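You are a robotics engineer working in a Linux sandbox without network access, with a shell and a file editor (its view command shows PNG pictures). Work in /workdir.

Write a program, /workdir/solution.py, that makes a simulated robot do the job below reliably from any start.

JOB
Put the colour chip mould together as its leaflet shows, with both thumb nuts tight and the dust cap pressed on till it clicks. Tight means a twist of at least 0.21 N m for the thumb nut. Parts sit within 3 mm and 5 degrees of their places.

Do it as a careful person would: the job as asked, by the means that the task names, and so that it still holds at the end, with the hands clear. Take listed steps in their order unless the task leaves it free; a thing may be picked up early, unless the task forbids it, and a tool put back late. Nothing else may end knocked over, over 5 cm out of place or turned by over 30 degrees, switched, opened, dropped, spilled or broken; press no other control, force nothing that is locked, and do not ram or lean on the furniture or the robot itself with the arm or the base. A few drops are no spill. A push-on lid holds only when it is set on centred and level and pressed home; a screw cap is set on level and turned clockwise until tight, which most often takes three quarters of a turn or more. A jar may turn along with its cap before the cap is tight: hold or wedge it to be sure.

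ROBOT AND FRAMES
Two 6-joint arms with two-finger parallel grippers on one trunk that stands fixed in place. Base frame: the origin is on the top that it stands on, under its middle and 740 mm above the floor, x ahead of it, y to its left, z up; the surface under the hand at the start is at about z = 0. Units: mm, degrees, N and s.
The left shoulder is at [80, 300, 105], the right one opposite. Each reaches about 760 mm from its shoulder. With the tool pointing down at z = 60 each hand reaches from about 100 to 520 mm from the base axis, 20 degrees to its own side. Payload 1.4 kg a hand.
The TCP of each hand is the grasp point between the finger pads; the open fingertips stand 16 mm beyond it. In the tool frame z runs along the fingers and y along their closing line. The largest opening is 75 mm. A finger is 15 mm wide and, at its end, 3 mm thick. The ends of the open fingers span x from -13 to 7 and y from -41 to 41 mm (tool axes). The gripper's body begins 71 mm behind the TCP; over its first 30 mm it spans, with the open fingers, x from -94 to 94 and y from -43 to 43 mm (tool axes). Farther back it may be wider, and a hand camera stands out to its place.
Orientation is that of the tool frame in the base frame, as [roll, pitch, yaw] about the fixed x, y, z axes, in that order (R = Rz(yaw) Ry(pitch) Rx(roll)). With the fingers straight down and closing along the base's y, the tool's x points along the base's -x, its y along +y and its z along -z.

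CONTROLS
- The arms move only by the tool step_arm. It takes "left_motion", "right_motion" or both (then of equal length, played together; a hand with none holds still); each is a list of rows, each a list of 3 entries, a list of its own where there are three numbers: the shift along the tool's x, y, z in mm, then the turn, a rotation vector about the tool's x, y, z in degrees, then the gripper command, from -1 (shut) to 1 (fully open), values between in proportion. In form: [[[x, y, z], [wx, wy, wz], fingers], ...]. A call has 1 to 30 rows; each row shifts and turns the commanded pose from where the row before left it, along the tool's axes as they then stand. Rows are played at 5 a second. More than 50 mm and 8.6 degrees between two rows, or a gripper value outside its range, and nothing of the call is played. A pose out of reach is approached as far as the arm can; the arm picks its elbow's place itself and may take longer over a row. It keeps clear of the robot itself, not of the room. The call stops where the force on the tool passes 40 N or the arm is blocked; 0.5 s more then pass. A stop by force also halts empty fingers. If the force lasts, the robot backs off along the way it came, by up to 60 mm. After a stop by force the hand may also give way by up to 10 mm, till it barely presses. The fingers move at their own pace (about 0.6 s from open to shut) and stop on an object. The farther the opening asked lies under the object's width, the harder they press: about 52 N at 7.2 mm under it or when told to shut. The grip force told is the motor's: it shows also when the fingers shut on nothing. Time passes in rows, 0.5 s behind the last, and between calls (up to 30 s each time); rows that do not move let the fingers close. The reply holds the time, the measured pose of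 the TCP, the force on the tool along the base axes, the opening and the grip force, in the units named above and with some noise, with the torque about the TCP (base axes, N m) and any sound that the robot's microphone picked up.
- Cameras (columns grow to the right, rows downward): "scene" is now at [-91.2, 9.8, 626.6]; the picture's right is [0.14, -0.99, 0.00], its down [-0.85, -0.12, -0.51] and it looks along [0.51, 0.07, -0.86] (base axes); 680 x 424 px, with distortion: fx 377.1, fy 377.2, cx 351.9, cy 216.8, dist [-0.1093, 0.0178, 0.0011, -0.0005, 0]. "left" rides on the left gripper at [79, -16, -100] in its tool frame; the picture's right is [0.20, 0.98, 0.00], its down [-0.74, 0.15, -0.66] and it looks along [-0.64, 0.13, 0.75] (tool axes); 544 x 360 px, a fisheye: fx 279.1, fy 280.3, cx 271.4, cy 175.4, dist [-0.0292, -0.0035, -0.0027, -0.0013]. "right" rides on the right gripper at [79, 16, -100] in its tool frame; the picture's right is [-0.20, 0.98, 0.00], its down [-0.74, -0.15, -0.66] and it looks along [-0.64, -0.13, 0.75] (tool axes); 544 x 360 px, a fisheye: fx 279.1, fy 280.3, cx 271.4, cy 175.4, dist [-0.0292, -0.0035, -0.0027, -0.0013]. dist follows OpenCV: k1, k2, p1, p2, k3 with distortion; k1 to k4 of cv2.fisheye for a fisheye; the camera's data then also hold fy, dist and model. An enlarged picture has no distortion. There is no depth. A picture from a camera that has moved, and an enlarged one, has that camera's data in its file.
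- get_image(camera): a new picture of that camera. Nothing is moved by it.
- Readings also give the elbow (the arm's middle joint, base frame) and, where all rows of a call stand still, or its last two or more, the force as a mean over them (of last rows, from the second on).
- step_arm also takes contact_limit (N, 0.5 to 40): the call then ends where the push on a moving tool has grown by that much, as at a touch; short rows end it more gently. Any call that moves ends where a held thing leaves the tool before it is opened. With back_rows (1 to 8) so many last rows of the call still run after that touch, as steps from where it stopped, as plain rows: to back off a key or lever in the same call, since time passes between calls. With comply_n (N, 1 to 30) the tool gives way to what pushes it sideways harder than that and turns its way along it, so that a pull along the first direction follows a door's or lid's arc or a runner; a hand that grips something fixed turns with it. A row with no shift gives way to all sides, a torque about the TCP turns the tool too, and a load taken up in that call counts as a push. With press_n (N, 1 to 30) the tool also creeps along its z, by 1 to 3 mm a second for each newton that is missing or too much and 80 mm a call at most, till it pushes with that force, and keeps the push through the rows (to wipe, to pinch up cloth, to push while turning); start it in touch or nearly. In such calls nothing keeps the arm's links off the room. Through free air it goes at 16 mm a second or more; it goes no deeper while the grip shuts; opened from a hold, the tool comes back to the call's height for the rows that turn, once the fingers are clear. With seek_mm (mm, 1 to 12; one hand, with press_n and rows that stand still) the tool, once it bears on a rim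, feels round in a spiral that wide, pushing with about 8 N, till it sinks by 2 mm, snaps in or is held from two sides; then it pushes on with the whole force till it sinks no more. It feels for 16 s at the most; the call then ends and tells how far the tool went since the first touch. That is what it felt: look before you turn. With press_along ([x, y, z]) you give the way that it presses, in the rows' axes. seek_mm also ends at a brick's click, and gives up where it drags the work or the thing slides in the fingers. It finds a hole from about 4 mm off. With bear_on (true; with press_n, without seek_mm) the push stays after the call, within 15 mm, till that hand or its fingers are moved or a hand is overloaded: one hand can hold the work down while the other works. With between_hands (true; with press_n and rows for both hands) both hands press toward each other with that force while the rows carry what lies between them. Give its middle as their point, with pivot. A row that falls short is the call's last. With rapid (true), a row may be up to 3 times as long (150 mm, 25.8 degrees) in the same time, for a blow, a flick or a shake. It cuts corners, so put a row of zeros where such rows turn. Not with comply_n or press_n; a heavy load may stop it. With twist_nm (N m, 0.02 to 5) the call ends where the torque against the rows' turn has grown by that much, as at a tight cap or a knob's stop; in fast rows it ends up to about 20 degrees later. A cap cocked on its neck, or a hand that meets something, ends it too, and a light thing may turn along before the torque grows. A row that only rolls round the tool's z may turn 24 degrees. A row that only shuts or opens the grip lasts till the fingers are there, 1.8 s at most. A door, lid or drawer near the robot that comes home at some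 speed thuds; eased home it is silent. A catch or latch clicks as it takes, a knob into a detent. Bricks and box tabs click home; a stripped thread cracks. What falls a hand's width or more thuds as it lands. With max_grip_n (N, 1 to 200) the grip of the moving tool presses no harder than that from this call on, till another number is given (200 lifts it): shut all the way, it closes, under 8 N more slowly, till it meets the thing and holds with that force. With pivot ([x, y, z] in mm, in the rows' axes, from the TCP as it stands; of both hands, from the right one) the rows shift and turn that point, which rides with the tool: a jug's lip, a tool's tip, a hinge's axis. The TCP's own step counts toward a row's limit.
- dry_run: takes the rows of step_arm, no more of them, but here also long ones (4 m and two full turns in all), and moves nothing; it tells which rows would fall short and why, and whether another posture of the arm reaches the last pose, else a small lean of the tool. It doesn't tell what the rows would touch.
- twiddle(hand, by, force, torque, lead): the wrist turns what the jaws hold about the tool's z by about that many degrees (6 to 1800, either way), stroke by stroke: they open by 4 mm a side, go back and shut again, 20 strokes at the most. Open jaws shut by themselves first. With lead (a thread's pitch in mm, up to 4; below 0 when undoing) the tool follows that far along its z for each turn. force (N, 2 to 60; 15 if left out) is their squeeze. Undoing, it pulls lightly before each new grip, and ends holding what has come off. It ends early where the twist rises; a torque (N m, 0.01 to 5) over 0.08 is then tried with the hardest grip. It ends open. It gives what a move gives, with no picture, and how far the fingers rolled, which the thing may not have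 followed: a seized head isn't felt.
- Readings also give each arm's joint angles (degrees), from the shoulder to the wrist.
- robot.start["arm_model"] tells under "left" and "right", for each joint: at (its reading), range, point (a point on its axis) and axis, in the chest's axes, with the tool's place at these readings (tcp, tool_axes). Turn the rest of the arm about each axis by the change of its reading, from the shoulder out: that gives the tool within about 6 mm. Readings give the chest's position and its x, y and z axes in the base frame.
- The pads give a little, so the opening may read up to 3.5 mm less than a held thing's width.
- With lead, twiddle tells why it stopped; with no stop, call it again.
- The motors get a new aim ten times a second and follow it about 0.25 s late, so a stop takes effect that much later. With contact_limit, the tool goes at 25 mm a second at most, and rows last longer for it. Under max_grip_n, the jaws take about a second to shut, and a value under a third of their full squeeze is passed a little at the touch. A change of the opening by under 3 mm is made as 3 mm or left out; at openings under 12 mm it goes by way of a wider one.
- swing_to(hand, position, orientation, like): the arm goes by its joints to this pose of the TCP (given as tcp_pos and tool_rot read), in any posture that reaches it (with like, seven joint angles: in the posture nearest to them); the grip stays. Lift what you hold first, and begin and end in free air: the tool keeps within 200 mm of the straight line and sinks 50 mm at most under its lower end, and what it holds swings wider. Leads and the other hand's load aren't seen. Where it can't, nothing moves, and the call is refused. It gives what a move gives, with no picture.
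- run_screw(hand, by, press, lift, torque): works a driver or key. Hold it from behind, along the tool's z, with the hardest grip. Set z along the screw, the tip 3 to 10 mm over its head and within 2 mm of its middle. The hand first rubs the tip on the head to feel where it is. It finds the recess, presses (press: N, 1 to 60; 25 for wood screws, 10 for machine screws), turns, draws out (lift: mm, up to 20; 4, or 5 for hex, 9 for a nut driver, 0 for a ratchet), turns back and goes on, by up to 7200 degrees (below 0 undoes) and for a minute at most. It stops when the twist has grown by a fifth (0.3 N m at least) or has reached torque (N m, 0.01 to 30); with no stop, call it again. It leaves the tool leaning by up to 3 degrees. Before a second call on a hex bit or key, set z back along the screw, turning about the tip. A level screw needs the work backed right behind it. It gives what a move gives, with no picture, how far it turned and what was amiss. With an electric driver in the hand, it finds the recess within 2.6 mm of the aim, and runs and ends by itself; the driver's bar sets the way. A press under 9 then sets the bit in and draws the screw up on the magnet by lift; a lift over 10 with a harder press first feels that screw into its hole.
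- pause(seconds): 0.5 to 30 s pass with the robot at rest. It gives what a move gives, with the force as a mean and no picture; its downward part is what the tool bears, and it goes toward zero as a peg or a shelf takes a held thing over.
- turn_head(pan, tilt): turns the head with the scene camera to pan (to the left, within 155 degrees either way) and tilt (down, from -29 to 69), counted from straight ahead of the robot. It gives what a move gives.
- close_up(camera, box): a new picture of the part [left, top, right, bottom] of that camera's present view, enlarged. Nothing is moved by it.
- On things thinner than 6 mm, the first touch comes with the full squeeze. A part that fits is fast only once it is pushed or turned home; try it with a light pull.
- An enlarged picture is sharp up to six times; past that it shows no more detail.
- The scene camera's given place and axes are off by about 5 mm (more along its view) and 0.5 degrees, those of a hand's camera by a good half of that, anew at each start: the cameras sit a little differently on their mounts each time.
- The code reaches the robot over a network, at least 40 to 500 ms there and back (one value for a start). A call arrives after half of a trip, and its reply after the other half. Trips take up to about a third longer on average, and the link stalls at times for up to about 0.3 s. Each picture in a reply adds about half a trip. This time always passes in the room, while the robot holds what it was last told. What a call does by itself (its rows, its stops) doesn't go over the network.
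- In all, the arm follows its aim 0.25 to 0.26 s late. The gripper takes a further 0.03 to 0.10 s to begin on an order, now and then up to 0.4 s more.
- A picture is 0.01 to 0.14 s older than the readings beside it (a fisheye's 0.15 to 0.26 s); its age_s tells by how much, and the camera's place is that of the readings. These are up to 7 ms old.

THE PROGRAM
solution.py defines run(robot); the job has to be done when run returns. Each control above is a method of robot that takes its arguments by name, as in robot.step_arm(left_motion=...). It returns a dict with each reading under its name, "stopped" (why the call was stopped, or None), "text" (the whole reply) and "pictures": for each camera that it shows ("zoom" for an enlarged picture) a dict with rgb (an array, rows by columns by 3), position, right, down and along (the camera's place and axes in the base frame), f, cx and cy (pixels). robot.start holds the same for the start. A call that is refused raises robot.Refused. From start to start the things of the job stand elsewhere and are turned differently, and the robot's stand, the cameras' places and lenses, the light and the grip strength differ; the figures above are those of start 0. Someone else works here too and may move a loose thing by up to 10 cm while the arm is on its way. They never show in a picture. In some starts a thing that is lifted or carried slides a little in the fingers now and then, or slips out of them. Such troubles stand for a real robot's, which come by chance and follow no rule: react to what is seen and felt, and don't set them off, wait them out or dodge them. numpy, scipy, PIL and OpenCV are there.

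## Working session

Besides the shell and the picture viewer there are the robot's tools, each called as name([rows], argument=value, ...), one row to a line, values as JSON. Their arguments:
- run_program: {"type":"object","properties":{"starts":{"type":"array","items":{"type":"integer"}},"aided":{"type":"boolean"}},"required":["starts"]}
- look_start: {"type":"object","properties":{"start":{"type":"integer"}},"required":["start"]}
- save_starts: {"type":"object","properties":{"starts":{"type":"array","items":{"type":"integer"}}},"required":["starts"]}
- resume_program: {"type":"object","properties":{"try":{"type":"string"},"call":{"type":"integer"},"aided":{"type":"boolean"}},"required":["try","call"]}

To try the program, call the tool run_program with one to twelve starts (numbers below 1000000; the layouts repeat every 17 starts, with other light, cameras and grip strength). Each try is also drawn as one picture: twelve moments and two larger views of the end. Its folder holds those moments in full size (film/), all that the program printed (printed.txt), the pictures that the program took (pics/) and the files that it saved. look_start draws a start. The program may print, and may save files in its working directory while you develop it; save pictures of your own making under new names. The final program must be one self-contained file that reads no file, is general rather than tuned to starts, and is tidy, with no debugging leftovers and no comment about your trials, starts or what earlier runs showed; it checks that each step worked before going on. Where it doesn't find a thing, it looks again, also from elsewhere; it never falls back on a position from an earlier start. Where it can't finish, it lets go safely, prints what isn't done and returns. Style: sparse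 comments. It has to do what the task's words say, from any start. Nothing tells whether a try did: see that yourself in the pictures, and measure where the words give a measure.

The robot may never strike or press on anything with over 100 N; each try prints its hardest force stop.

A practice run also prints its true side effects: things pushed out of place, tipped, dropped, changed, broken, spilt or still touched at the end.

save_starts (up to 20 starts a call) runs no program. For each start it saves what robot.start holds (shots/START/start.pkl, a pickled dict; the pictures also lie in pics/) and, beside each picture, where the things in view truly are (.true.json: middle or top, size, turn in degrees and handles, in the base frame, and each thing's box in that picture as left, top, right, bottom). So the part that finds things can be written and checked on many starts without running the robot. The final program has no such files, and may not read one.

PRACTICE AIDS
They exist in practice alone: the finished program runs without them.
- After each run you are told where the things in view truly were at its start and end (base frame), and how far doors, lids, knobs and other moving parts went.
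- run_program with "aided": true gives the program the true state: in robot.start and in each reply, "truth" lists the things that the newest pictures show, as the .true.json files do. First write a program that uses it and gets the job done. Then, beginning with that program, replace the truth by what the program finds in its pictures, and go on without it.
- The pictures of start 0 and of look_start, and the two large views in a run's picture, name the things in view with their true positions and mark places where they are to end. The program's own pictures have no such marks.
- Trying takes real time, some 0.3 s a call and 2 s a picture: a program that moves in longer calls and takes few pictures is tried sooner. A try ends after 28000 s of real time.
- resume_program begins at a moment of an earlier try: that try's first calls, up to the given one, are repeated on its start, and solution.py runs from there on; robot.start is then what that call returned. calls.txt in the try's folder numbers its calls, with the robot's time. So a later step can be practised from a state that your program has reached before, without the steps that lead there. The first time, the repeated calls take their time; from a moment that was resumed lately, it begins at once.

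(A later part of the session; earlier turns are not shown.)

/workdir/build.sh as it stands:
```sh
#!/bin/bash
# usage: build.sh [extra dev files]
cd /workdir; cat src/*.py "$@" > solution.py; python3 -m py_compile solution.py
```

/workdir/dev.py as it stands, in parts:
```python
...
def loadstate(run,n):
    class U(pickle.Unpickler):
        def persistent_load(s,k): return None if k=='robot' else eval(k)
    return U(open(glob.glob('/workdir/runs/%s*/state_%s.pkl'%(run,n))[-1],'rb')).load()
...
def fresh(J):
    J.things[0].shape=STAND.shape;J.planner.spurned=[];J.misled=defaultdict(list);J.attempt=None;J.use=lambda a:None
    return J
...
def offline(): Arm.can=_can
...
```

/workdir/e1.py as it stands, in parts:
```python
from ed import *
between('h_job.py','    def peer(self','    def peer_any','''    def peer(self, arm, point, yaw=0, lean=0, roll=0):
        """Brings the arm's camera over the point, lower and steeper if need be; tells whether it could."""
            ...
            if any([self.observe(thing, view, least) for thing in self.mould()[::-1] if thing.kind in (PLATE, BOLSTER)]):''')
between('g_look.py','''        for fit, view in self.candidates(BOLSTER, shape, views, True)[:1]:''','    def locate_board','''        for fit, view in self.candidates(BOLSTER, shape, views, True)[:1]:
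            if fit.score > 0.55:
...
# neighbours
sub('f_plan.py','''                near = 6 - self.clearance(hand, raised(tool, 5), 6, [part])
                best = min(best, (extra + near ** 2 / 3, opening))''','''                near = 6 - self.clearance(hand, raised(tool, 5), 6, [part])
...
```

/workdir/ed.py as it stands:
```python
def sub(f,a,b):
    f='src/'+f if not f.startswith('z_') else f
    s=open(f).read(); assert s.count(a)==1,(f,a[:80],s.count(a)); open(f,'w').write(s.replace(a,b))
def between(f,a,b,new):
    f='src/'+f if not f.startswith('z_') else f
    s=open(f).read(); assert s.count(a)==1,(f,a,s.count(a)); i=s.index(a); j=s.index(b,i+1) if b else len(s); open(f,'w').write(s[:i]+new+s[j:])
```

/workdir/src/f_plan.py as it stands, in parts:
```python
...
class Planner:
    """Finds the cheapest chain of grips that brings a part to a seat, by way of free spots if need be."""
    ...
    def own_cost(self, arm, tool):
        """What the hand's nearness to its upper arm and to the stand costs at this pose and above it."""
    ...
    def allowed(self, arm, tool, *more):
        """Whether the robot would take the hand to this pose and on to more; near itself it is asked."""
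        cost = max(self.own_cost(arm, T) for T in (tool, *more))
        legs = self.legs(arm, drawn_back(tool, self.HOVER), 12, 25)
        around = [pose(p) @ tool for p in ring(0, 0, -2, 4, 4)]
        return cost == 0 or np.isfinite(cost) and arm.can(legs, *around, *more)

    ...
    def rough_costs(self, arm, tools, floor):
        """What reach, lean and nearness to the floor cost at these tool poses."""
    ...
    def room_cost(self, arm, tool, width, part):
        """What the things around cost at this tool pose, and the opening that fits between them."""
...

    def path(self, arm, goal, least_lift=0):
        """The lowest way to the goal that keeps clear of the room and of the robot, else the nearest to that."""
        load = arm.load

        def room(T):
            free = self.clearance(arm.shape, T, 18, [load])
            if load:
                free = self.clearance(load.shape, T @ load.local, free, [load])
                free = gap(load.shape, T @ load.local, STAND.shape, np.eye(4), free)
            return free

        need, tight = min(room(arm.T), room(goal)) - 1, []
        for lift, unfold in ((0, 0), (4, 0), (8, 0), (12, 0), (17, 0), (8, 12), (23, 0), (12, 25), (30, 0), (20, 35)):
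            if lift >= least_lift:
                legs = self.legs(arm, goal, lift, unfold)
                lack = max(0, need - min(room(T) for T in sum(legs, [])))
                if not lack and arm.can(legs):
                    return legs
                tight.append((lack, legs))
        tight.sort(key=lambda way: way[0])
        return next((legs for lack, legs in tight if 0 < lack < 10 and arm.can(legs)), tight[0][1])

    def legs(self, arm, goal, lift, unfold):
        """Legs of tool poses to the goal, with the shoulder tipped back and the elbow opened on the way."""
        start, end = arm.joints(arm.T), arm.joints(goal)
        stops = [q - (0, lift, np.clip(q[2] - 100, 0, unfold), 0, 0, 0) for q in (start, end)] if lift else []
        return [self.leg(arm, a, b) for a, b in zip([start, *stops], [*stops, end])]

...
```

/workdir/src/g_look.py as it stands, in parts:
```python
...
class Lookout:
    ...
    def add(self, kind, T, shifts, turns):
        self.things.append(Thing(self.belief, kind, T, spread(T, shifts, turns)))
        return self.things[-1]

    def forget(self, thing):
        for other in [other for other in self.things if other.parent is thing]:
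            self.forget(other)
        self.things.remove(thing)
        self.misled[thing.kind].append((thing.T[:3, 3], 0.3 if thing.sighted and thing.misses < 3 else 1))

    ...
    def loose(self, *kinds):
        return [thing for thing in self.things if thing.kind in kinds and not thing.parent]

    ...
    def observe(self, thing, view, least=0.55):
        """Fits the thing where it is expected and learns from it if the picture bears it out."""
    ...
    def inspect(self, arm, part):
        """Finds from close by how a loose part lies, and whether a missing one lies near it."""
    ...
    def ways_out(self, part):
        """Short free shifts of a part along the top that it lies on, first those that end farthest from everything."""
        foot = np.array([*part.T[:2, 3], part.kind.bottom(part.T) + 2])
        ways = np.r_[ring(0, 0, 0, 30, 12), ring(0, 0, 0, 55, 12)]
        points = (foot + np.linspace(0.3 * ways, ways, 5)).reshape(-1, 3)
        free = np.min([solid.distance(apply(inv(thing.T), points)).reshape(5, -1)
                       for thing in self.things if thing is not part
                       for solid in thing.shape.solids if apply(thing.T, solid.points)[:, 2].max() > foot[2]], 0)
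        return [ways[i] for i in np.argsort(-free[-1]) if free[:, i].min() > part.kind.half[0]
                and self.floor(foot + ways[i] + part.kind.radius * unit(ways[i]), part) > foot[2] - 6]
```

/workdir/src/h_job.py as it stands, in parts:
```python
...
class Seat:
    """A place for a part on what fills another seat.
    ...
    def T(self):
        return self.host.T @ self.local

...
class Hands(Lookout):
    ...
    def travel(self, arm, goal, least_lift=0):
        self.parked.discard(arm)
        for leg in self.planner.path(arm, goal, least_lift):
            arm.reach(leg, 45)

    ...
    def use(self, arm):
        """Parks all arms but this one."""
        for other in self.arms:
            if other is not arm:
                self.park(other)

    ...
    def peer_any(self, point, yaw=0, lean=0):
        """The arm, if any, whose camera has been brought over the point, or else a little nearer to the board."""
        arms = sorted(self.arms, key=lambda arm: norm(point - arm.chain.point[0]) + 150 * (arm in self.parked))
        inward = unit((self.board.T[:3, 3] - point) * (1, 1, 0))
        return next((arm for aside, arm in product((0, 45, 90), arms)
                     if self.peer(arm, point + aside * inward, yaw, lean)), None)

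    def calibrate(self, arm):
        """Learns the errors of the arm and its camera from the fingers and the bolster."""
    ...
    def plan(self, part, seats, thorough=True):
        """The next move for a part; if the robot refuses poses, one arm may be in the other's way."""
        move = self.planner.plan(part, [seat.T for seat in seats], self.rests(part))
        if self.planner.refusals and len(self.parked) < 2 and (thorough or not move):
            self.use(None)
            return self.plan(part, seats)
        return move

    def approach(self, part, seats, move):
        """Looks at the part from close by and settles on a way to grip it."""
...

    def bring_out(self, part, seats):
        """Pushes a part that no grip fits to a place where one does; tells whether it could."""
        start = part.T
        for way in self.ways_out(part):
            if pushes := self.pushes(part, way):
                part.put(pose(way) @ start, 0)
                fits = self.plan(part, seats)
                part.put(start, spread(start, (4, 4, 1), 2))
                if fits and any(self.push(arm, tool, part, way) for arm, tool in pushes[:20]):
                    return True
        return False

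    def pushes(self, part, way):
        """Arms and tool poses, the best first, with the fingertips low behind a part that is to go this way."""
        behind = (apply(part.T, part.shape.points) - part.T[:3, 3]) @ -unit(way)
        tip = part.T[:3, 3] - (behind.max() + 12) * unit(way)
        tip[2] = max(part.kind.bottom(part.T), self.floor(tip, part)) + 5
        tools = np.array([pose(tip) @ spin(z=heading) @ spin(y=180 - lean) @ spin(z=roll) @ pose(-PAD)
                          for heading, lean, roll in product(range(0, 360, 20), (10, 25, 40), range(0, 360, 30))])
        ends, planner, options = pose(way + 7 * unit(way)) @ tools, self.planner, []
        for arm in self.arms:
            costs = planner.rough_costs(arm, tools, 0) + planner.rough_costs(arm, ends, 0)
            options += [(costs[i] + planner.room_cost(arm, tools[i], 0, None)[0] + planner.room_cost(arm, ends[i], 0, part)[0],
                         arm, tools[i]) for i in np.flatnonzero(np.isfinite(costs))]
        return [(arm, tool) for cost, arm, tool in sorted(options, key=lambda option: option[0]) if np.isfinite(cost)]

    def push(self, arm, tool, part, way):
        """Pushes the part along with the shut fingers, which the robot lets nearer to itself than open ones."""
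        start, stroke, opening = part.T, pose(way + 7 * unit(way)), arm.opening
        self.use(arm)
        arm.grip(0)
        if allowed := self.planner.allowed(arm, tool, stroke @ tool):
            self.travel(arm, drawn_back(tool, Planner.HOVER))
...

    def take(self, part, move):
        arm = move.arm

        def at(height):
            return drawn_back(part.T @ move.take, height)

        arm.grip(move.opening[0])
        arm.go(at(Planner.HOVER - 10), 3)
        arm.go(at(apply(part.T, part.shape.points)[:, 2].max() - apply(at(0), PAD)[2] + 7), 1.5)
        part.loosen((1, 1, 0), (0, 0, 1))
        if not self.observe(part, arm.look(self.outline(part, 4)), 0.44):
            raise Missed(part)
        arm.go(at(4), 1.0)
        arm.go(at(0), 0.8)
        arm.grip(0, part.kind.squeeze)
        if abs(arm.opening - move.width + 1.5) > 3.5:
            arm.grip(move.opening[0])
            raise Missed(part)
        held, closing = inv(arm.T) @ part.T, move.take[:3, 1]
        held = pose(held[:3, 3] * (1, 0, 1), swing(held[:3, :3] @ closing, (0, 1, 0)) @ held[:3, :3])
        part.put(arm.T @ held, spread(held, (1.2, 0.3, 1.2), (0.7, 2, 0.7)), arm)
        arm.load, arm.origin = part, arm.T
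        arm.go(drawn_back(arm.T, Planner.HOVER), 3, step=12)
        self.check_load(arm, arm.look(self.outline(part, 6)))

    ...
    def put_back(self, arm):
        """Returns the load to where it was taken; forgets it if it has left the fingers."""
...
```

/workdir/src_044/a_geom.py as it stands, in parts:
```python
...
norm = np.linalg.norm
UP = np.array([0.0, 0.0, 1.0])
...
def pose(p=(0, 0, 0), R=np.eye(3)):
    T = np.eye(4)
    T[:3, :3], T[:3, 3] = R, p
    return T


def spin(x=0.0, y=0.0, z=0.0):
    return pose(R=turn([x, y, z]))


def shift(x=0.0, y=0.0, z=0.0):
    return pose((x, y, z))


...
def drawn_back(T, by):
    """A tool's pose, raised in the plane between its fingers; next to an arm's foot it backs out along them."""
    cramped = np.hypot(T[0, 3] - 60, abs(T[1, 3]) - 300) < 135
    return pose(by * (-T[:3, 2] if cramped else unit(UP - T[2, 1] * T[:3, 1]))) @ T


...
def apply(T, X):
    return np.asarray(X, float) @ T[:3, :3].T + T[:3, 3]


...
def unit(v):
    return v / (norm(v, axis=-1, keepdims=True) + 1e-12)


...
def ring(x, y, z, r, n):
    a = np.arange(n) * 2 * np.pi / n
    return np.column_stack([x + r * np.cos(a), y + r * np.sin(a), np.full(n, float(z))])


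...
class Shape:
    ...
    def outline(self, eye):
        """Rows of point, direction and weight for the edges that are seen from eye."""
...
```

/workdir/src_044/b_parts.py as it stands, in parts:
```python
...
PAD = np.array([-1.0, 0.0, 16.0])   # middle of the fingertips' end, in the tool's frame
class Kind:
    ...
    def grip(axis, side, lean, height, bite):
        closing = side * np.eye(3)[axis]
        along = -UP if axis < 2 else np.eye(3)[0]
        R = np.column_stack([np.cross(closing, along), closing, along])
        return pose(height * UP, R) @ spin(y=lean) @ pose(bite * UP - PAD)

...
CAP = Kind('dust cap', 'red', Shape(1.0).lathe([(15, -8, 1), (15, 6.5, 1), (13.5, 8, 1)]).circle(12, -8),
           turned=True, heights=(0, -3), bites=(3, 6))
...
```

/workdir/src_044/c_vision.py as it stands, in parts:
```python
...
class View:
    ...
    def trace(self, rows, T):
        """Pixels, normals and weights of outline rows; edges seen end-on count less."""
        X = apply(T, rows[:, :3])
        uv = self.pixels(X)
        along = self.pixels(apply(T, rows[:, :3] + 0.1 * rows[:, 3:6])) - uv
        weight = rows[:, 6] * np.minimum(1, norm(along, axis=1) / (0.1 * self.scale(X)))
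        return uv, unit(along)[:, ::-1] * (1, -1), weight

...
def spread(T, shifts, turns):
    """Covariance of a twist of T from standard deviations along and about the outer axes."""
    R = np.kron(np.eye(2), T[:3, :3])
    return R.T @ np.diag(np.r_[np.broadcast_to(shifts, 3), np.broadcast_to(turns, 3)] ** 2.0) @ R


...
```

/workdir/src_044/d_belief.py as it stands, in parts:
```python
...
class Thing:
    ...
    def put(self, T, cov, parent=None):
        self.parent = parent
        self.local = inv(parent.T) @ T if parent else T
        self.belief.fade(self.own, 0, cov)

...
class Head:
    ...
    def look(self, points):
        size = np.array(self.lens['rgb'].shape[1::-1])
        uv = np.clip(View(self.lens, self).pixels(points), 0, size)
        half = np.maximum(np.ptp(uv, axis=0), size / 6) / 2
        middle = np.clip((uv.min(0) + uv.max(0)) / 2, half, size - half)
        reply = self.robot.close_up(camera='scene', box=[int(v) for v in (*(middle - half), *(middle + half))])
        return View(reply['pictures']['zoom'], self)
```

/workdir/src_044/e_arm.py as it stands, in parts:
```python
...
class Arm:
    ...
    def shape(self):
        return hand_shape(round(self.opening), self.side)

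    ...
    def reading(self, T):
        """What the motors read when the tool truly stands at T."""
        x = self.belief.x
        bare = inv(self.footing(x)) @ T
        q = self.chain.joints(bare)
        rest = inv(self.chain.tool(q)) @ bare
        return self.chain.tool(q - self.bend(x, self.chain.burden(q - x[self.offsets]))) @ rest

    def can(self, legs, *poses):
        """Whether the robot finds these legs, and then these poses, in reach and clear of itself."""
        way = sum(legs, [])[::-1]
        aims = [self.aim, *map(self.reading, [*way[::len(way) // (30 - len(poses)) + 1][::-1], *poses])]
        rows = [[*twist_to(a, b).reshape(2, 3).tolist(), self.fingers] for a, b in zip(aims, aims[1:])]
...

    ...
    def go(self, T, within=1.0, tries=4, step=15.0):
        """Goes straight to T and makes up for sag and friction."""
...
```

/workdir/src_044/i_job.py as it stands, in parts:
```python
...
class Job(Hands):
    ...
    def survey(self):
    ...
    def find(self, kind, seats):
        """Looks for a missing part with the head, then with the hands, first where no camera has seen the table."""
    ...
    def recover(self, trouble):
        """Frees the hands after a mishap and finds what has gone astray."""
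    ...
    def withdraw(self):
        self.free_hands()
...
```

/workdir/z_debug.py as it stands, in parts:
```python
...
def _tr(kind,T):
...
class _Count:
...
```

```bash
cd /workdir; python3 - <<'E'
from ed import *
between('h_job.py','    def bring_out(self, part, seats):','    def take(self, part, move):','''    def bring_out(self, part, seats):
        """Pushes a part that no grip fits to a place where one does; tells whether it could."""
        start = part.T
        for way in self.ways_out(part):
            part.put(pose(way) @ start, 0)
            fits = self.plan(part, seats)
            part.put(start, spread(start, (4, 4, 1), 2))
            if fits and self.push(part, way):
                return True
        return False

    def push(self, part, way):
        """Pushes the part along with shut fingers, which the robot lets nearer to itself than open ones."""
        start, stroke = part.T, pose(way + 7 * unit(way))
        self.use(None)
        for arm in self.arms:
            arm.grip(0)
        arm, tool = self.planner.pusher(part, way, stroke)
        if arm:
            self.travel(arm, drawn_back(tool, Planner.HOVER))
            self.observe(part, arm.look(self.outline(part, 10)))
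            tool = shift(*(part.T - start)[:2, 3]) @ tool
            arm.go(drawn_back(tool, 25), 1.5)
            arm.go(tool, 1.5, step=8)
            arm.trace([stroke @ tool, drawn_back(pose(way) @ tool, 25)], 4)
            part.put(pose(way) @ part.T, spread(start, (6, 6, 1), 5))
            self.use(None)
        for each in self.arms:
            each.grip(55)
        return bool(arm)

''')
sub('f_plan.py','''    def path(self, arm, goal, least_lift=0):''','''    def pusher(self, part, way, stroke):
        """The best arm, if any, and its pose with the fingertips behind a part that is to go this way."""
        points, ahead = apply(part.T, part.shape.points) - part.T[:3, 3], unit(way)
        tip = part.T[:3, 3] + ((points @ ahead).min() - 11) * ahead + min(0, points[:, 2].min() + 8) * UP
        tools = np.array([pose(tip + aside * np.cross(UP, ahead)) @ spin(z=heading) @ spin(y=180 - lean) @ spin(z=roll)
                          for aside, heading, lean, roll
                          in product((0, -6, 6), range(0, 360, 20), (10, 25, 40), range(0, 360, 30))]) @ pose(-PAD)
        options = []
        for arm in self.arms:
            costs = self.rough_costs(arm, tools, 0) + self.rough_costs(arm, stroke @ tools, 0)
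            costs += norm(apply(tools, PAD) - tip, axis=1) / 2
            options += [(costs[i] + self.room_cost(arm, tools[i], 0, None)[0]
                         + self.room_cost(arm, stroke @ tools[i], 0, part)[0], arm, tools[i])
                        for i in np.flatnonzero(np.isfinite(costs))]
        return next(((arm, tool) for cost, arm, tool in sorted(options, key=lambda option: option[0])[:120]
                     if np.isfinite(cost) and self.allowed(arm, tool, stroke @ tool)), (None, None))

    def path(self, arm, goal, least_lift=0):''')
E
grep -n "^def apply" -A6 src/a_geom.py
```

```text
60:def apply(T, X):
61-    return np.asarray(X, float) @ T[:3, :3].T + T[:3, 3]
62-
63-
64-def moved(T, twist):
65-    return T @ pose(twist[:3], turn(twist[3:]))
66-
```

```bash
cd /workdir; python3 - <<'E'
from ed import *
between('f_plan.py','        tools = np.array([pose(tip + aside','            options += [(costs[i] + self.room_cost(arm, tools[i], 0, None)','''        tips = np.array([pose(tip + aside * np.cross(UP, ahead)) @ spin(z=heading) @ spin(y=180 - lean) @ spin(z=roll)
                         for aside, heading, lean, roll
                         in product((0, -6, 6), range(0, 360, 20), (10, 25, 40), range(0, 360, 30))])
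        tools, options = tips @ pose(-PAD), []
        for arm in self.arms:
            costs = self.rough_costs(arm, tools, 0) + self.rough_costs(arm, stroke @ tools, 0)
            costs += norm(tips[:, :3, 3] - tip, axis=1) / 2
''')
E
cat > t36.py <<'E'
from dev import *
import time
run='044_start241'
ns=sorted(int(re.findall(r'state_(\d+)',f)[0]) for f in glob.glob(f'runs/{run}/state_*'))
J=fresh(loadstate(run,ns[-2]));offline()
J.things=[t for t in J.things if t.kind is not CAP]
for a in J.arms: J.belief.x[a.lens_slots]=0
for spot in ((111,-348),):
    P=J.add(CAP,shift(*spot,8),1,1)
    for w in J.ways_out(P):
        t=time.time();arm,T=J.planner.pusher(P,w,pose(w+7*unit(w)))
        print(w.round(),'%.0fs'%(time.time()-t),arm and (arm.name,T[:3,3],T[:3,2],T[:3,0]))
    J.things.remove(P)
E
python3 t36.py
cat > z_exp.py <<'E'


def run(robot):
    robot=_Count(robot);J=Job(robot)
    J.survey()
    J.calibrate(J.arms[1])
    def true(p):
        J.use(None);a=J.peer_any(p.T[:3,3]);a and a.look(J.outline(p,60))
        return _tr(p.kind,p.T)
    def forced(p,way):
        for i in range(3):
            try: J.inspect(J.peer_any(p.T[:3,3]),p);break
            except Lost:
                J.forget(p);J.find(p.kind,[]);p=J.loose(p.kind)[-1]
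        a=_tr(p.kind,p.T)
        way=way(p);ok=J.push(p,way)
        print(p.kind.name,a,'way',way.round(),ok,true(p));return p
    cap=J.loose(CAP)[0]
    for goal in ((140,-310),(132,-340),(116,-353)):
        if norm(cap.T[:2,3]-goal)>3: cap=forced(cap,lambda p:np.array([*goal,0])-p.T[:3,3]*(1,1,0))
    J.forget(cap);seats=[Seat(CAP,J.base,shift(z=60),6)]
    for i in range(3):
        try:
            if not J.loose(CAP): J.find(CAP,[])
            cap=J.loose(CAP)[0]
            move=J.approach(cap,seats,J.plan(cap,seats));J.take(cap,move);print('TAKEN',cap.T[:3,3]);J.put_back(move.arm);break
        except Failed as t:
            print('trouble',repr(t),true(cap));J.recover(t)
    J.withdraw()
E
./build.sh z_debug.py z_exp.py
```

```text
[ 28. -48.   0.] 4s ('right', array([  88.04, -336.73,   20.9 ]), array([ 0.32,  0.56, -0.77]), array([0.38, 0.66, 0.64]))
[ 26. -15.   0.] 4s ('right', array([  80.72, -348.44,   20.9 ]), array([ 0.32,  0.56, -0.77]), array([0.38, 0.66, 0.64]))
[30.  0.  0.] 5s ('right', array([  88.42, -358.93,   22.87]), array([-0.21,  0.37, -0.91]), array([0.04, 0.93, 0.37]))
[ 15. -26.   0.] 4s ('right', array([  88.04, -336.73,   20.9 ]), array([ 0.32,  0.56, -0.77]), array([0.38, 0.66, 0.64]))
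[15. 26.  0.] 5s ('right', array([ 108.9 , -381.66,   20.58]), array([-0.32,  0.56, -0.77]), array([0.56, 0.76, 0.32]))
[26. 15.  0.] 5s ('right', array([  94.06, -375.8 ,   20.58]), array([-0.11,  0.63, -0.77]), array([0.79, 0.53, 0.32]))
[28. 48.  0.] 5s ('right', array([ 105.77, -383.12,   20.58]), array([-0.11,  0.63, -0.77]), array([0.79, 0.53, 0.32]))
[ 48. -28.   0.] 4s ('right', array([  83.72, -343.24,   20.9 ]), array([ 0.32,  0.56, -0.77]), array([0.38, 0.66, 0.64]))
[55.  0.  0.] 5s ('right', array([  84.13, -363.9 ,   20.58]), array([ 0.11,  0.63, -0.77]), array([0.92, 0.23, 0.32]))
```

run_program(starts=[258], aided=true)

```text
start 258: the program ran to its end; ended at 1724 s after 4596 calls; force stops 0; side effects: none; picture: runs/055_start258/film.png
truly, at the start (base frame, mm): mould bolster middle [146.0, 131.0, 40.0], turned -87.0 degrees; cavity insert middle [256.0, 157.0, 21.0], turned 105.0 degrees; guide pin middle [447.0, 168.0, 29.0], turned 105.0 degrees; core pin middle [448.0, 246.0, 23.0], turned -121.0 degrees; cavity insert middle [154.0, 288.0, 19.0], turned -31.0 degrees; guide pin middle [451.0, 139.0, 29.0], turned -62.0 degrees; core pin middle [486.0, -138.0, 12.0], turned -46.0 degrees; runner block middle [335.0, 312.0, 21.0], turned -177.0 degrees; top plate middle [390.0, -5.0, 23.0], turned -90.0 degrees; sprue bush middle [384.0, -264.0, 25.0], turned -136.0 degrees; locating ring middle [321.0, -260.0, 14.0], turned -174.0 degrees; dust cap middle [157.0, -280.0, 13.0], turned 10.0 degrees; thumb nut middle [461.0, -230.0, 17.0], turned 57.0 degrees; thumb nut middle [231.0, -268.0, 17.0], turned -32.0 degrees; orange t-shirt middle [353.0, 464.0, 32.0], its own corners (two of the hem, then the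 upper outer ends) [[393.0, 417.0, 2.0], [353.0, 481.0, 1.0], [372.0, 575.0, 7.0], [422.0, 495.0, 13.0]], the middle of its top edge [374.0, 584.0, 4.0], 19% lying open; folded orange t-shirt middle [281.0, -428.0, 31.0], turned -89.0 degrees
truly, at the end (base frame, mm): mould bolster middle [146.0, 131.0, 40.0], turned -87.0 degrees; cavity insert middle [256.0, 157.0, 21.0], turned 105.0 degrees; guide pin middle [447.0, 168.0, 29.0], turned 105.0 degrees; core pin middle [448.0, 246.0, 23.0], turned -121.0 degrees; cavity insert middle [154.0, 288.0, 19.0], turned -31.0 degrees; guide pin middle [451.0, 139.0, 29.0], turned -62.0 degrees; core pin middle [486.0, -138.0, 12.0], turned -46.0 degrees; runner block middle [335.0, 312.0, 21.0], turned -177.0 degrees; top plate middle [390.0, -5.0, 23.0], turned -90.0 degrees; sprue bush middle [384.0, -264.0, 25.0], turned -136.0 degrees; locating ring middle [321.0, -260.0, 14.0], turned -174.0 degrees; dust cap middle [110.0, -359.0, 8.0], turned -59.0 degrees; thumb nut middle [461.0, -230.0, 17.0], turned 57.0 degrees; thumb nut middle [231.0, -268.0, 17.0], turned -32.0 degrees; orange t-shirt middle [353.0, 464.0, 32.0], its own corners (two of the hem, then the upper outer ends) [[393.0, 417.0, 2.0], [353.0, 481.0, 1.0], [372.0, 575.0, 7.0], [422.0, 495.0, 13.0]], the middle of its top edge [374.0, 584.0, 4.0], 19% lying open; folded orange t-shirt middle [281.0, -428.0, 31.0], turned -89.0 degrees
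dust cap TRUE [ 157 -280   13] t24 y10.0 way [-21. -30.   0.] False TRUE [ 116 -318    8] t0 y-22.0
dust cap TRUE [ 116 -318    8] t0 y-22.0 way [ 21. -23.   0.] False TRUE [ 116 -318    8] t0 y-22.0
dust cap TRUE [ 116 -318    8] t0 y-22.0 way [  2. -48.   0.] True TRUE [ 110 -359    8] t0 y-59.0
trouble Lost('the dust cap is not where it was') TRUE [ 110 -359    8] t0 y-59.0
trouble Lost('the dust cap is not where it was') TRUE [ 110 -359    8] t0 y-59.0
trouble Lost('the dust cap is not where it was') TRUE [ 110 -359    8] t0 y-59.0
```

```bash
cd /workdir; grep -v "fingers\|bolster\|^ *[0-9]* scan" runs/055_start258/log.txt | sed -n 14,110p | cut -c1-170
```

```text
  132   o15 core pin score 0.94 seen 104 sur 0 d [-1.  -0.5  1.1] [-0.1 -0.3  0. ] at [455.8 251.1  23.6] TRUE [448 246  23] t0 y-121.0
  132   o16 core pin score 0.74 seen 32 sur 1 d [ 11.7  -2.7 -10. ] [-0.  -2.  -0.1] at [ 509.1 -136.1    2.4] TRUE [ 486 -138   12] t54 y-46.0
  148 SURVEY missing [] off [ 9.2  3.5 -0. ]
  148   grip right 70 -> 69.9 0.0
  157   grip right 40 -> 39.9 0.0
  163   grip right 15 -> 14.8 0.1
  167   grip right 55 -> 55.1 0.1
  171 CAL right [-0.4  0.2  0.6  1.  -0.1  0.2  0.2  0.  -0.1 -0.  -0.2  0.   0.   0.1  0.   0.8  0.3  0.6 11.3  0.6  0.1  0.1 -0.3 -0.  -3.9 -1.1  2.2 -0.4  0.5  0. ]
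  177   o25 kit board score 0.95 seen 135 sur 4 d [-9.3 -3.1 -1.7] [-0.5 -0.5  0.5] at [314.2  16.3  -1.7] 
  177   o26 dust cap score 0.76 seen 208 sur 2 d [-4.3 -2.6 -2.8] [-0.   0.7 -0. ] at [ 161.2 -279.8   10.4] TRUE [ 157 -280   13] t24 y10.0
  178   o27 polish dust cap 0.76 [ 161.2 -279.8   10.4] axis [-3.9 -0.   9.2] TRUE [ 157 -280   13] t24 y10.0
  178   o28 dust cap score 0.75 seen 208 sur 0 d [-0.   0.  -2.8] [-0.  0. -0.] at [ 161.2 -279.9   10.4] TRUE [ 157 -280   13] t24 y10.0
  186   grip left 0 -> 0.0 40.8
  187   grip right 0 -> 0.0 41.3
  198   grip left 55 -> 55.5 0.0
  199   grip right 55 -> 55.5 0.1
  207   o29 kit board score 0.95 seen 127 sur 2 d [-2.1  1.  -1.4] [-0.4 -0.3  0.3] at [315.3  18.   -1.4] 
  207   o30 dust cap score 0.08 seen 224 sur 3 d [-5.8 -1.  -0.6] [0.8 0.6 0.3] at [ 155.1 -280.5   11.2] TRUE [ 116 -318    8] t0 y-22.0
  208   o31 polish dust cap 0.50 [ 175.5 -287.7   10.7] axis [10.   0.1  0.7] TRUE [ 116 -318    8] t0 y-22.0
  228   o32 polish dust cap 0.86 [ 110.8 -320.3    7.4] axis [ 0.2  0.1 10. ] TRUE [ 116 -318    8] t0 y-22.0
  229   o33 polish dust cap 0.73 [ 313.6 -263.8   18.3] axis [-0.2  5.1 -8.6] TRUE [ 116 -318    8] t0 y-22.0
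  229   o34 dust cap score 0.86 seen 180 sur 1 d [ 0.  -0.9 -0.5] [-0.5  0.8  0.2] at [ 110.8 -320.1    7.5] TRUE [ 116 -318    8] t0 y-22.0
  249   o35 kit board score 0.60 seen 85 sur 10 d [-12.9 -17.7   2.3] [-0.9 -0.9  0.3] at [303.    0.1   2.3] 
  249   o36 dust cap score 0.94 seen 178 sur 1 d [-0.   2.8  1.8] [ 0.1 -0.   0.2] at [ 111.2 -314.7    9.8] TRUE [ 116 -318    8] t0 y-22.0
  249   o37 polish dust cap 0.94 [ 111.2 -314.7    9.8] axis [ 0.  0. 10.] TRUE [ 116 -318    8] t0 y-22.0
  249   o38 dust cap score 0.93 seen 178 sur 0 d [-0.3  3.2  1.8] [-0.  0.  0.] at [ 111.2 -314.7    9.8] TRUE [ 116 -318    8] t0 y-22.0
  261   grip left 0 -> 0.0 41.1
  262   grip right 0 -> 0.0 40.3
  270   grip left 55 -> 54.7 0.0
  271   grip right 55 -> 54.3 0.0
  299   o39 kit board score 0.69 seen 79 sur 11 d [ -6.7 -19.9   1.4] [-0.6 -0.  -0.1] at [309.2  -2.1   1.4] 
  299   o40 dust cap score 0.94 seen 178 sur 4 d [ 0.9  4.  -3.4] [0.5 0.1 0.1] at [ 114.1 -309.8    4.5] TRUE [ 116 -318    8] t0 y-22.0
  299   o41 polish dust cap 0.94 [ 114.2 -309.8    4.5] axis [ 0.  -0.1 10. ] TRUE [ 116 -318    8] t0 y-22.0
  299   o42 dust cap score 0.94 seen 179 sur 2 d [ 0.5 -6.  -3.5] [0.5 0.1 0.1] at [ 114.2 -309.8    4.5] TRUE [ 116 -318    8] t0 y-22.0
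  311   grip left 0 -> 0.0 40.5
  312   grip right 0 -> 0.0 36.9
  325   o43 dust cap score 0.89 seen 229 sur 20 d [ 5.7 -9.6 -2. ] [0.3 1.1 0.1] at [ 119.3 -314.9    6. ] TRUE [ 116 -318    8] t0 y-22.0
  327   go [ 147.6 -277.6   39.6] miss [-0.3  0.2  0.4] [ 0.1  0.  -0.1] lag [ 1.1 -1.5 -1.2]
  328   go [ 132.5 -283.1   20.4] miss [ 0.6 -0.5  0.7] [ 0.1 -0.1  0.1] lag [ 1.1 -1.5 -1.2]
  341   grip left 55 -> 55.1 0.1
  342   grip right 55 -> 54.7 0.1
  370   o44 polish dust cap 0.86 [ 107.3 -354.9    6.2] axis [ 0.4 -0.4 10. ] TRUE [ 110 -359    8] t0 y-59.0
  370   o45 dust cap score 0.84 seen 220 sur 1 d [ 0.2  0.1 -1.3] [0.8 0.4 0. ] at [ 107.5 -355.1    6.7] TRUE [ 110 -359    8] t0 y-59.0
  382 plan NONE dust cap [ 107.6 -356.5    8. ] [ 0. -0. 10.]
  399 plan NONE dust cap [ 107.6 -356.5    8. ] [ 0. -0. 10.]
  408   o46 kit board score 0.33 seen 53 sur 43 d [ -5.1 -34.6   4.9] [-1.3 -0.2 -0.4] at [310.5 -35.6   4.9] 
  409   o47 dust cap score 0.94 seen 173 sur 1 d [3.7 1.4 0.1] [-0.   0.1  0.1] at [ 111.2 -355.1    8.1] TRUE [ 110 -359    8] t0 y-59.0
  409   o48 polish dust cap 0.94 [ 111.2 -355.1    8.1] axis [ 0. -0. 10.] TRUE [ 110 -359    8] t0 y-59.0
  409   o49 dust cap score 0.94 seen 173 sur 0 d [-0.   0.2  0.1] [0.1 0.2 0. ] at [ 111.2 -355.1    8.1] TRUE [ 110 -359    8] t0 y-59.0
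  425 plan NONE dust cap [ 111.3 -355.5    8. ] [ 0. -0. 10.]
  449 plan NONE dust cap [ 111.3 -355.5    8. ] [ 0. -0. 10.]
  453   o50 kit board score 0.67 seen 46 sur 2 d [-4.7  6.9 -0.9] [-0.1  0.   0.2] at [310.9   5.9  -0.9] 
  453   o51 dust cap score 0.90 seen 226 sur 0 d [-0.3  0.1  0.8] [ 0.4 -0.  -0. ] at [ 111.1 -355.5    8.8] TRUE [ 110 -359    8] t0 y-59.0
  454   o52 polish dust cap 0.90 [ 111.1 -355.5    8.8] axis [ 0.  -0.1 10. ] TRUE [ 110 -359    8] t0 y-59.0
  454   o53 dust cap score 0.90 seen 227 sur 1 d [-0.1 -0.2  0.9] [0.4 0.1 0. ] at [ 111.2 -355.5    8.9] TRUE [ 110 -359    8] t0 y-59.0
  470 plan NONE dust cap [ 111.2 -355.4    8. ] [ 0. -0. 10.]
  490 plan NONE dust cap [ 111.2 -355.4    8. ] [ 0. -0. 10.]
  501   o54 dust cap score 0.91 seen 181 sur 0 d [3.2 0.9 0.9] [0.2 0.5 0.1] at [ 114.4 -354.5    8.9] TRUE [ 110 -359    8] t0 y-59.0
  501   o55 polish dust cap 0.91 [ 114.4 -354.5    8.9] axis [ 0.1 -0.1 10. ] TRUE [ 110 -359    8] t0 y-59.0
  501   o56 dust cap score 0.91 seen 180 sur 2 d [0.5 1.3 0.9] [ 0.4  0.5 -0. ] at [ 114.4 -354.6    8.9] TRUE [ 110 -359    8] t0 y-59.0
  518 plan NONE dust cap [ 114.4 -356.2    8. ] [ 0. -0. 10.]
  543 plan NONE dust cap [ 114.4 -356.2    8. ] [ 0. -0. 10.]
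  552   o57 dust cap score 0.94 seen 172 sur 1 d [-3.   0.4  0.1] [-0.1 -0.1 -0.1] at [ 111.5 -355.8    8.2] TRUE [ 110 -359    8] t0 y-59.0
  553   o58 polish dust cap 0.94 [ 111.5 -355.8    8.2] axis [ 0. -0. 10.] TRUE [ 110 -359    8] t0 y-59.0
  553   o59 dust cap score 0.94 seen 172 sur 0 d [-0.   0.3  0.1] [0.1 0.2 0. ] at [ 111.5 -355.8    8.1] TRUE [ 110 -359    8] t0 y-59.0
  569 plan NONE dust cap [ 111.5 -356.2    8. ] [ 0. -0. 10.]
  595 plan NONE dust cap [ 111.5 -356.2    8. ] [ 0. -0. 10.]
  604   o60 dust cap score 0.94 seen 172 sur 0 d [ 0.1 -0.1  0.1] [0.  0.1 0. ] at [ 111.7 -356.2    8.2] TRUE [ 110 -359    8] t0 y-59.0
  605   o61 polish dust cap 0.94 [ 111.7 -356.3    8.2] axis [ 0. -0. 10.] TRUE [ 110 -359    8] t0 y-59.0
  605   o62 dust cap score 0.94 seen 172 sur 0 d [-0.   0.3  0.2] [0.1 0.2 0. ] at [ 111.7 -356.3    8.2] TRUE [ 110 -359    8] t0 y-59.0
  622 plan NONE dust cap [ 111.7 -356.6    8. ] [ 0. -0. 10.]
  647 plan NONE dust cap [ 111.7 -356.6    8. ] [ 0. -0. 10.]
  649 plan dust cap right cost 31.7 from [ 138.9 -406.6   20.8] z [ 0.4  2.6 -9.7] to [145.4 134.7 100.9] z [-0.9  1.2 -9.9] seat 0 [42, 42]
  649   grip left 0 -> 0.0 36.9
  650   grip right 0 -> 0.0 41.0
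  665   grip left 55 -> 55.1 0.0
  666   grip right 55 -> 54.7 0.1
  676 plan dust cap right cost 65.5 from [ 140.3 -378.2   18.9] z [-2.3  5.7 -7.9] to [211.  -92.3  26.9] z [-3.   5.3 -7.9] seat None [42, 42]
  676   grip left 0 -> 0.0 40.9
  677   grip right 0 -> 0.0 40.3
  703   grip left 55 -> 54.7 0.0
  704   grip right 55 -> 55.1 0.0
  713 plan dust cap right cost 67.4 from [ 144.4 -363.2   18.9] z [-2.3  5.7 -7.9] to [211.  -92.3  26.9] z [-3.   5.3 -7.9] seat None [42, 42]
  714   grip left 0 -> 0.0 40.6
  715   grip right 0 -> 0.0 40.3
  753   grip left 55 -> 55.1 0.1
  754   grip right 55 -> 55.1 0.0
  755 plan dust cap right cost 29.8 from [ 159.  -386.5   20.8] z [ 0.4  2.6 -9.7] to [145.4 134.7 100.9] z [-0.9  1.2 -9.9] seat 0 [42, 42]
  756   grip left 0 -> 0.0 40.6
  757   grip right 0 -> 0.0 38.3
  782   grip left 55 -> 55.1 0.0
  783   grip right 55 -> 54.7 0.1
  793 plan dust cap right cost 66.2 from [ 129.4 -389.2   18.9] z [-2.3  5.7 -7.9] to [211.  -92.3  26.9] z [-3.   5.3 -7.9] seat None [42, 42]
  794   grip left 0 -> 0.0 40.9
  795   grip right 0 -> 0.0 41.4
  808   grip left 55 -> 55.5 0.0
  809   grip right 55 -> 55.1 0.1
```

```bash
cd /workdir; grep -v "fingers\|bolster\|^ *[0-9]* scan\|grip " runs/055_start258/log.txt | awk '$1>800 && $1<1100' | cut -c1-150 | head -20
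cat > t38.py <<'E'
from dev import *
run='044_start241'
ns=sorted(int(re.findall(r'state_(\d+)',f)[0]) for f in glob.glob(f'runs/{run}/state_*'))
J=fresh(loadstate(run,ns[-2]));offline()
J.things=[t for t in J.things if t.kind is not CAP]
for a in J.arms: J.belief.x[a.lens_slots]=0
print([(t.kind.name,t.T[:3,3].round()) for t in J.things if not t.parent])
for spot in ((111,-356),(113,-356),(116,-318)):
    P=J.add(CAP,shift(*spot,8),1,1)
    print(spot,[w[:2].round().tolist() for w in J.ways_out(P)])
    J.things.remove(P)
E
python3 t38.py
```

```text
  820 plan NONE dust cap [ 126.7 -330.6    8. ] [ 0. -0. 10.]
  839 plan NONE dust cap [ 137.7 -341.6    8. ] [ 0. -0. 10.]
  846 plan NONE dust cap [ 139.2 -309.     8. ] [ 0. -0. 10.]
  848 plan dust cap right cost 42.3 from [ 166.4 -359.    20.8] z [ 0.4  2.6 -9.7] to [145.4 134.7 100.9] z [-0.9  1.2 -9.9] seat 0 [34, 42]
  889 plan dust cap right cost 54.3 from [ 112.4 -386.7   21. ] z [-1.3  0.2 -9.9] to [143.9 135.5 100.9] z [  0.3   0.6 -10. ] seat 0 [42, 42]
  908 plan dust cap right cost 37.5 from [ 112.4 -411.7   21. ] z [-1.3  0.2 -9.9] to [143.9 135.5 100.9] z [  0.3   0.6 -10. ] seat 0 [42, 42]
  932 plan NONE dust cap [ 111.7 -326.6    8. ] [ 0. -0. 10.]
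  941 TROUBLE the dust cap is not where it was call 1665 in ['run', 'approach']
  962   o63 polish dust cap 0.77 [ 108.3 -357.4    5.7] axis [-0.1 -0.9 10. ] TRUE [ 110 -359    8] t0 y-59.0
  963   o64 dust cap score 0.77 seen 204 sur 1 d [-0.2  0.6 -3.5] [ 0.3 -0.1 -0. ] at [ 108.3 -357.4    5.8] TRUE [ 110 -359    8] t0 y-59.0
  978 plan NONE dust cap [ 108.5 -357.7    8.9] [-0.1 -1.  10. ]
  997 plan NONE dust cap [ 108.5 -357.7    8.9] [-0.1 -1.  10. ]
 1006   o65 dust cap score 0.93 seen 172 sur 8 d [ 2.8  2.  -0.7] [-5.4  0.7  0.1] at [ 111.3 -355.7    8.2] TRUE [ 110 -359    8] t0 y-59.0
 1006   o66 polish dust cap 0.93 [ 111.3 -355.7    8.2] axis [ 0. -0. 10.] TRUE [ 110 -359    8] t0 y-59.0
 1007   o67 dust cap score 0.93 seen 173 sur 0 d [-0.   0.3  0.2] [0.  0.1 0. ] at [ 111.3 -355.7    8.2] TRUE [ 110 -359    8] t0 y-59.0
 1023 plan NONE dust cap [ 111.3 -356.     8. ] [ 0. -0. 10.]
 1047 plan NONE dust cap [ 111.3 -356.     8. ] [ 0. -0. 10.]
 1051   o68 dust cap score 0.90 seen 225 sur 0 d [-0.6  0.4  1.1] [ 0.3  0.1 -0. ] at [ 110.8 -355.6    9.1] TRUE [ 110 -359    8] t0 y-59.0
 1052   o69 polish dust cap 0.90 [ 110.8 -355.6    9.1] axis [ 0. -0. 10.] TRUE [ 110 -359    8] t0 y-59.0
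 1052   o70 dust cap score 0.90 seen 226 sur 0 d [-0.1 -0.3  1.1] [0.2 0.1 0. ] at [ 110.8 -355.6    9.1] TRUE [ 110 -359    8] t0 y-59.0
[('stand', array([0., 0., 0.])), ('kit board', array([317.,  12.,   0.])), ('leaflet', array([497.,  11.,   2.])), ('cloth', array([0., 0., 0.])), ('cloth', array([0., 0., 0.])), ('bolster', array([149., 129.,  27.]))]
(111, -356) [[28.0, -48.0], [26.0, -15.0], [30.0, 0.0], [26.0, 15.0], [15.0, -26.0], [15.0, 26.0], [48.0, -28.0], [28.0, 48.0], [48.0, 27.0], [55.0, 0.0]]
(113, -356) [[28.0, -48.0], [26.0, -15.0], [30.0, 0.0], [26.0, 15.0], [15.0, -26.0], [15.0, 26.0], [48.0, -28.0], [28.0, 48.0], [48.0, 27.0], [-0.0, -30.0], [-0.0, -55.0], [0.0, 30.0]]
(116, -318) [[28.0, -48.0], [15.0, -26.0], [15.0, 26.0], [26.0, -15.0], [26.0, 15.0], [28.0, 48.0], [-0.0, -30.0], [-0.0, -55.0], [30.0, 0.0], [48.0, -28.0]]
```

```bash
cd /workdir; cp z_exp.py z_exp_push.py; cat > z_exp.py <<'E'


def run(robot):
    robot=_Count(robot);J=Job(robot)
    J.survey()
    arm=J.arms[1];J.calibrate(arm);J.use(None);arm.grip(0);P=J.planner
    part=J.loose(CAP)[0];part.put(shift(111.7,-356.6,8),0)
    print('reading of (111.7,-356.6)',arm.reading(shift(111.7,-356.6,24)@spin(y=180))[:3,3])
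    for way in (np.array([0,-55.,0]),np.array([15,-26.,0])):
        stroke=pose(way+7*unit(way))
        points, ahead = apply(part.T, part.shape.points) - part.T[:3, 3], unit(way)
        tip = part.T[:3, 3] + ((points @ ahead).min() - 11) * ahead + min(0, points[:, 2].min() + 8) * UP
        keys=list(product((0,6), range(0, 360, 20), (10, 25, 40,55), range(0, 360, 30)))
        tools = np.array([pose(tip + aside * np.cross(UP, ahead)) @ spin(z=heading) @ spin(y=180 - lean) @ spin(z=roll) for aside, heading, lean, roll in keys])@pose(-PAD)
        costs = P.rough_costs(arm, tools, 0) + P.rough_costs(arm, stroke @ tools, 0)
        o=sorted((costs[i]+P.room_cost(arm, tools[i], 0, None)[0]+P.room_cost(arm, stroke@tools[i], 0, part)[0]+keys[i][0]/2,i) for i in np.flatnonzero(np.isfinite(costs)))
        print(way,tip,len(o),sum(np.isfinite(c) for c,i in o))
        n=0
        for r,(c,i) in enumerate(o):
            if np.isfinite(c) and n<25:
                T=tools[i];legs=P.legs(arm,drawn_back(T,45),12,25)
                if arm.can(legs,T):
                    n+=1;print('  rank',r,'cost %.0f'%c,keys[i],'z',(T[:3,2]*10).round(),'stroke',arm.can(legs,T,stroke@T),'all',P.allowed(arm,T,stroke@T))
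E
./build.sh z_debug.py z_exp.py
```

```text
(no output)
```

run_program(starts=[258], aided=true)

```text
start 258: the program ran to its end; ended at 127 s after 88 calls; force stops 0; side effects: none; picture: runs/056_start258/film.png
truly, at the start (base frame, mm): mould bolster middle [146.0, 131.0, 40.0], turned -87.0 degrees; cavity insert middle [256.0, 157.0, 21.0], turned 105.0 degrees; guide pin middle [447.0, 168.0, 29.0], turned 105.0 degrees; core pin middle [448.0, 246.0, 23.0], turned -121.0 degrees; cavity insert middle [154.0, 288.0, 19.0], turned -31.0 degrees; guide pin middle [451.0, 139.0, 29.0], turned -62.0 degrees; core pin middle [486.0, -138.0, 12.0], turned -46.0 degrees; runner block middle [335.0, 312.0, 21.0], turned -177.0 degrees; top plate middle [390.0, -5.0, 23.0], turned -90.0 degrees; sprue bush middle [384.0, -264.0, 25.0], turned -136.0 degrees; locating ring middle [321.0, -260.0, 14.0], turned -174.0 degrees; dust cap middle [157.0, -280.0, 13.0], turned 10.0 degrees; thumb nut middle [461.0, -230.0, 17.0], turned 57.0 degrees; thumb nut middle [231.0, -268.0, 17.0], turned -32.0 degrees; orange t-shirt middle [353.0, 464.0, 32.0], its own corners (two of the hem, then the upper outer ends) [[393.0, 417.0, 2.0], [353.0, 481.0, 1.0], [372.0, 575.0, 7.0], [422.0, 495.0, 13.0]], the middle of its top edge [374.0, 584.0, 4.0], 19% lying open; folded orange t-shirt middle [281.0, -428.0, 31.0], turned -89.0 degrees
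truly, at the end (base frame, mm): mould bolster middle [146.0, 131.0, 40.0], turned -87.0 degrees; cavity insert middle [256.0, 157.0, 21.0], turned 105.0 degrees; guide pin middle [447.0, 168.0, 29.0], turned 105.0 degrees; core pin middle [448.0, 246.0, 23.0], turned -121.0 degrees; cavity insert middle [154.0, 288.0, 19.0], turned -31.0 degrees; guide pin middle [451.0, 139.0, 29.0], turned -62.0 degrees; core pin middle [486.0, -138.0, 12.0], turned -46.0 degrees; runner block middle [335.0, 312.0, 21.0], turned -177.0 degrees; top plate middle [390.0, -5.0, 23.0], turned -90.0 degrees; sprue bush middle [384.0, -264.0, 25.0], turned -136.0 degrees; locating ring middle [321.0, -260.0, 14.0], turned -174.0 degrees; dust cap middle [157.0, -280.0, 13.0], turned 10.0 degrees; thumb nut middle [461.0, -230.0, 17.0], turned 57.0 degrees; thumb nut middle [231.0, -268.0, 17.0], turned -32.0 degrees; folded orange t-shirt middle [281.0, -428.0, 31.0], turned -89.0 degrees; orange t-shirt middle [353.0, 464.0, 32.0], its own corners (two of the hem, then the upper outer ends) [[393.0, 417.0, 2.0], [353.0, 481.0, 1.0], [372.0, 575.0, 7.0], [422.0, 495.0, 13.0]], the middle of its top edge [374.0, 584.0, 4.0], 19% lying open
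reading of (111.7,-356.6) [ 105.6 -363.3   26.6]
[  0. -55.   0.] [ 111.7 -330.6    8. ] 336 6
[ 15. -26.   0.] [  98.7 -334.1    8. ] 303 10
```

```bash
cd /workdir; cat > t38.py <<'E'
from dev import *
run='044_start241'
ns=sorted(int(re.findall(r'state_(\d+)',f)[0]) for f in glob.glob(f'runs/{run}/state_*'))
J=fresh(loadstate(run,ns[-2]));offline()
J.things=[t for t in J.things if t.kind is not CAP]
arm=J.arms[1];P=J.planner
J.belief.x[arm.lens_slots]=[-0.4,0.2,0.6,1.,-0.1,0.2,0.2,0.,-0.1,-0.,-0.2,0.,0.,0.1,0.,0.8,0.3,0.6,11.3,0.6,0.1,0.1,-0.3,-0.,-3.9,-1.1,2.2,-0.4,0.5,0.]
part=J.add(CAP,shift(111.7,-356.6,8),1,1)
way=np.array([0,-55.,0])
for back in (11,16,22):
    stroke=pose(way+(back-4)*unit(way))
    points, ahead = apply(part.T, part.shape.points) - part.T[:3, 3], unit(way)
    tip = part.T[:3, 3] + ((points @ ahead).min() - back) * ahead + min(0, points[:, 2].min() + 8) * UP
    keys=list(product((0,6), range(0, 360, 20), (10, 25, 40,55), range(0, 360, 30)))
    tools = np.array([pose(tip + aside * np.cross(UP, ahead)) @ spin(z=heading) @ spin(y=180 - lean) @ spin(z=roll) for aside, heading, lean, roll in keys])@pose(-PAD)
    c0,c1 = P.rough_costs(arm, tools, 0), P.rough_costs(arm, stroke @ tools, 0)
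    idx=np.flatnonzero(np.isfinite(c0+c1));why=Counter()
    for i in idx:
        T=tools[i]
        w=('own0' if not np.isfinite(P.own_cost(arm,T)) else 'own1' if not np.isfinite(P.own_cost(arm,stroke@T)) else
           'room0' if not np.isfinite(P.room_cost(arm,T,0,part)[0]) else 'cap' if not np.isfinite(P.room_cost(arm,T,0,None)[0]) else 'room1' if not np.isfinite(P.room_cost(arm,stroke@T,0,part)[0]) else 'ok')
        why[w]+=1
        if w=='ok' and why[w]<8: print('   ',keys[i],T[:3,2],P.own_cost(arm,T))
    print(back,np.isfinite(c0).sum(),np.isfinite(c1).sum(),len(idx),why)
E
python3 t38.py
```

```text
    (6, 120, 25, 60) [-0.21  0.37 -0.91] 38.31381038257129
    (6, 180, 25, 300) [-0.42  0.   -0.91] 38.06975337924212
11 371 624 340 Counter({'own0': 199, 'room0': 52, 'cap': 47, 'own1': 20, 'room1': 20, 'ok': 2})
    (0, 40, 40, 180) [ 0.49  0.41 -0.77] 43.1949540599224
    (0, 60, 40, 240) [ 0.32  0.56 -0.77] 42.79311956485077
    (0, 80, 40, 90) [ 0.11  0.63 -0.77] 39.81267666403555
    (0, 80, 40, 240) [ 0.11  0.63 -0.77] 34.102246819996644
    (0, 140, 25, 270) [-0.32  0.27 -0.91] 40.30297766929551
    (0, 160, 25, 270) [-0.4   0.14 -0.91] 40.72438632499051
    (6, 60, 40, 60) [ 0.32  0.56 -0.77] 43.72132303030125
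16 357 624 324 Counter({'own0': 197, 'room0': 53, 'cap': 23, 'room1': 19, 'ok': 17, 'own1': 15})
    (0, 80, 40, 240) [ 0.11  0.63 -0.77] 38.27771458119345
    (0, 120, 25, 210) [-0.21  0.37 -0.91] 43.395945706199925
    (0, 140, 25, 270) [-0.32  0.27 -0.91] 44.15425200895419
    (0, 160, 25, 270) [-0.4   0.14 -0.91] 42.50223462988479
    (6, 80, 40, 240) [ 0.11  0.63 -0.77] 36.046851098795365
    (6, 120, 25, 60) [-0.21  0.37 -0.91] 43.38264895577096
    (6, 120, 25, 210) [-0.21  0.37 -0.91] 41.554669727711754
22 341 624 301 Counter({'own0': 191, 'room0': 47, 'room1': 19, 'own1': 17, 'cap': 16, 'ok': 11})
```

```bash
cd /workdir; python3 - <<'E'
from ed import *
sub('f_plan.py','((points @ ahead).min() - 11) * ahead','((points @ ahead).min() - 15) * ahead')
sub('h_job.py','pose(way + 7 * unit(way))','pose(way + 12 * unit(way))')
sub('g_look.py','np.r_[ring(0, 0, 0, 30, 12), ring(0, 0, 0, 55, 12)]','np.r_[ring(0, 0, 0, 35, 12), ring(0, 0, 0, 70, 12)]')
sub('g_look.py','free[:, i].min() > part.kind.half[0]\n','free[:, i].min() > part.kind.half[0] - 3\n')
E
cat > z_exp.py <<'E'


def run(robot):
    robot=_Count(robot);J=Job(robot)
    J.survey()
    J.calibrate(J.arms[1])
    def true(p):
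        J.use(None);a=J.peer_any(p.T[:3,3]);a and a.look(J.outline(p,60))
        return _tr(p.kind,p.T)
    cap=J.loose(CAP)[0]
    J.inspect(J.peer_any(cap.T[:3,3]),cap)
    J.use(None);print(true(cap))
    seats=[Seat(CAP,J.base,shift(z=60),6)]
    for i in range(5):
        try:
            if not J.loose(CAP): J.find(CAP,[])
            cap=J.loose(CAP)[0]
            move=J.approach(cap,seats,J.plan(cap,seats));J.take(cap,move);print('TAKEN',cap.T[:3,3]);J.put_back(move.arm);break
        except Failed as t:
            print('trouble',repr(t),true(cap));J.recover(t)
    J.withdraw()
E
./build.sh z_debug.py z_exp.py
```

```text
(no output)
```

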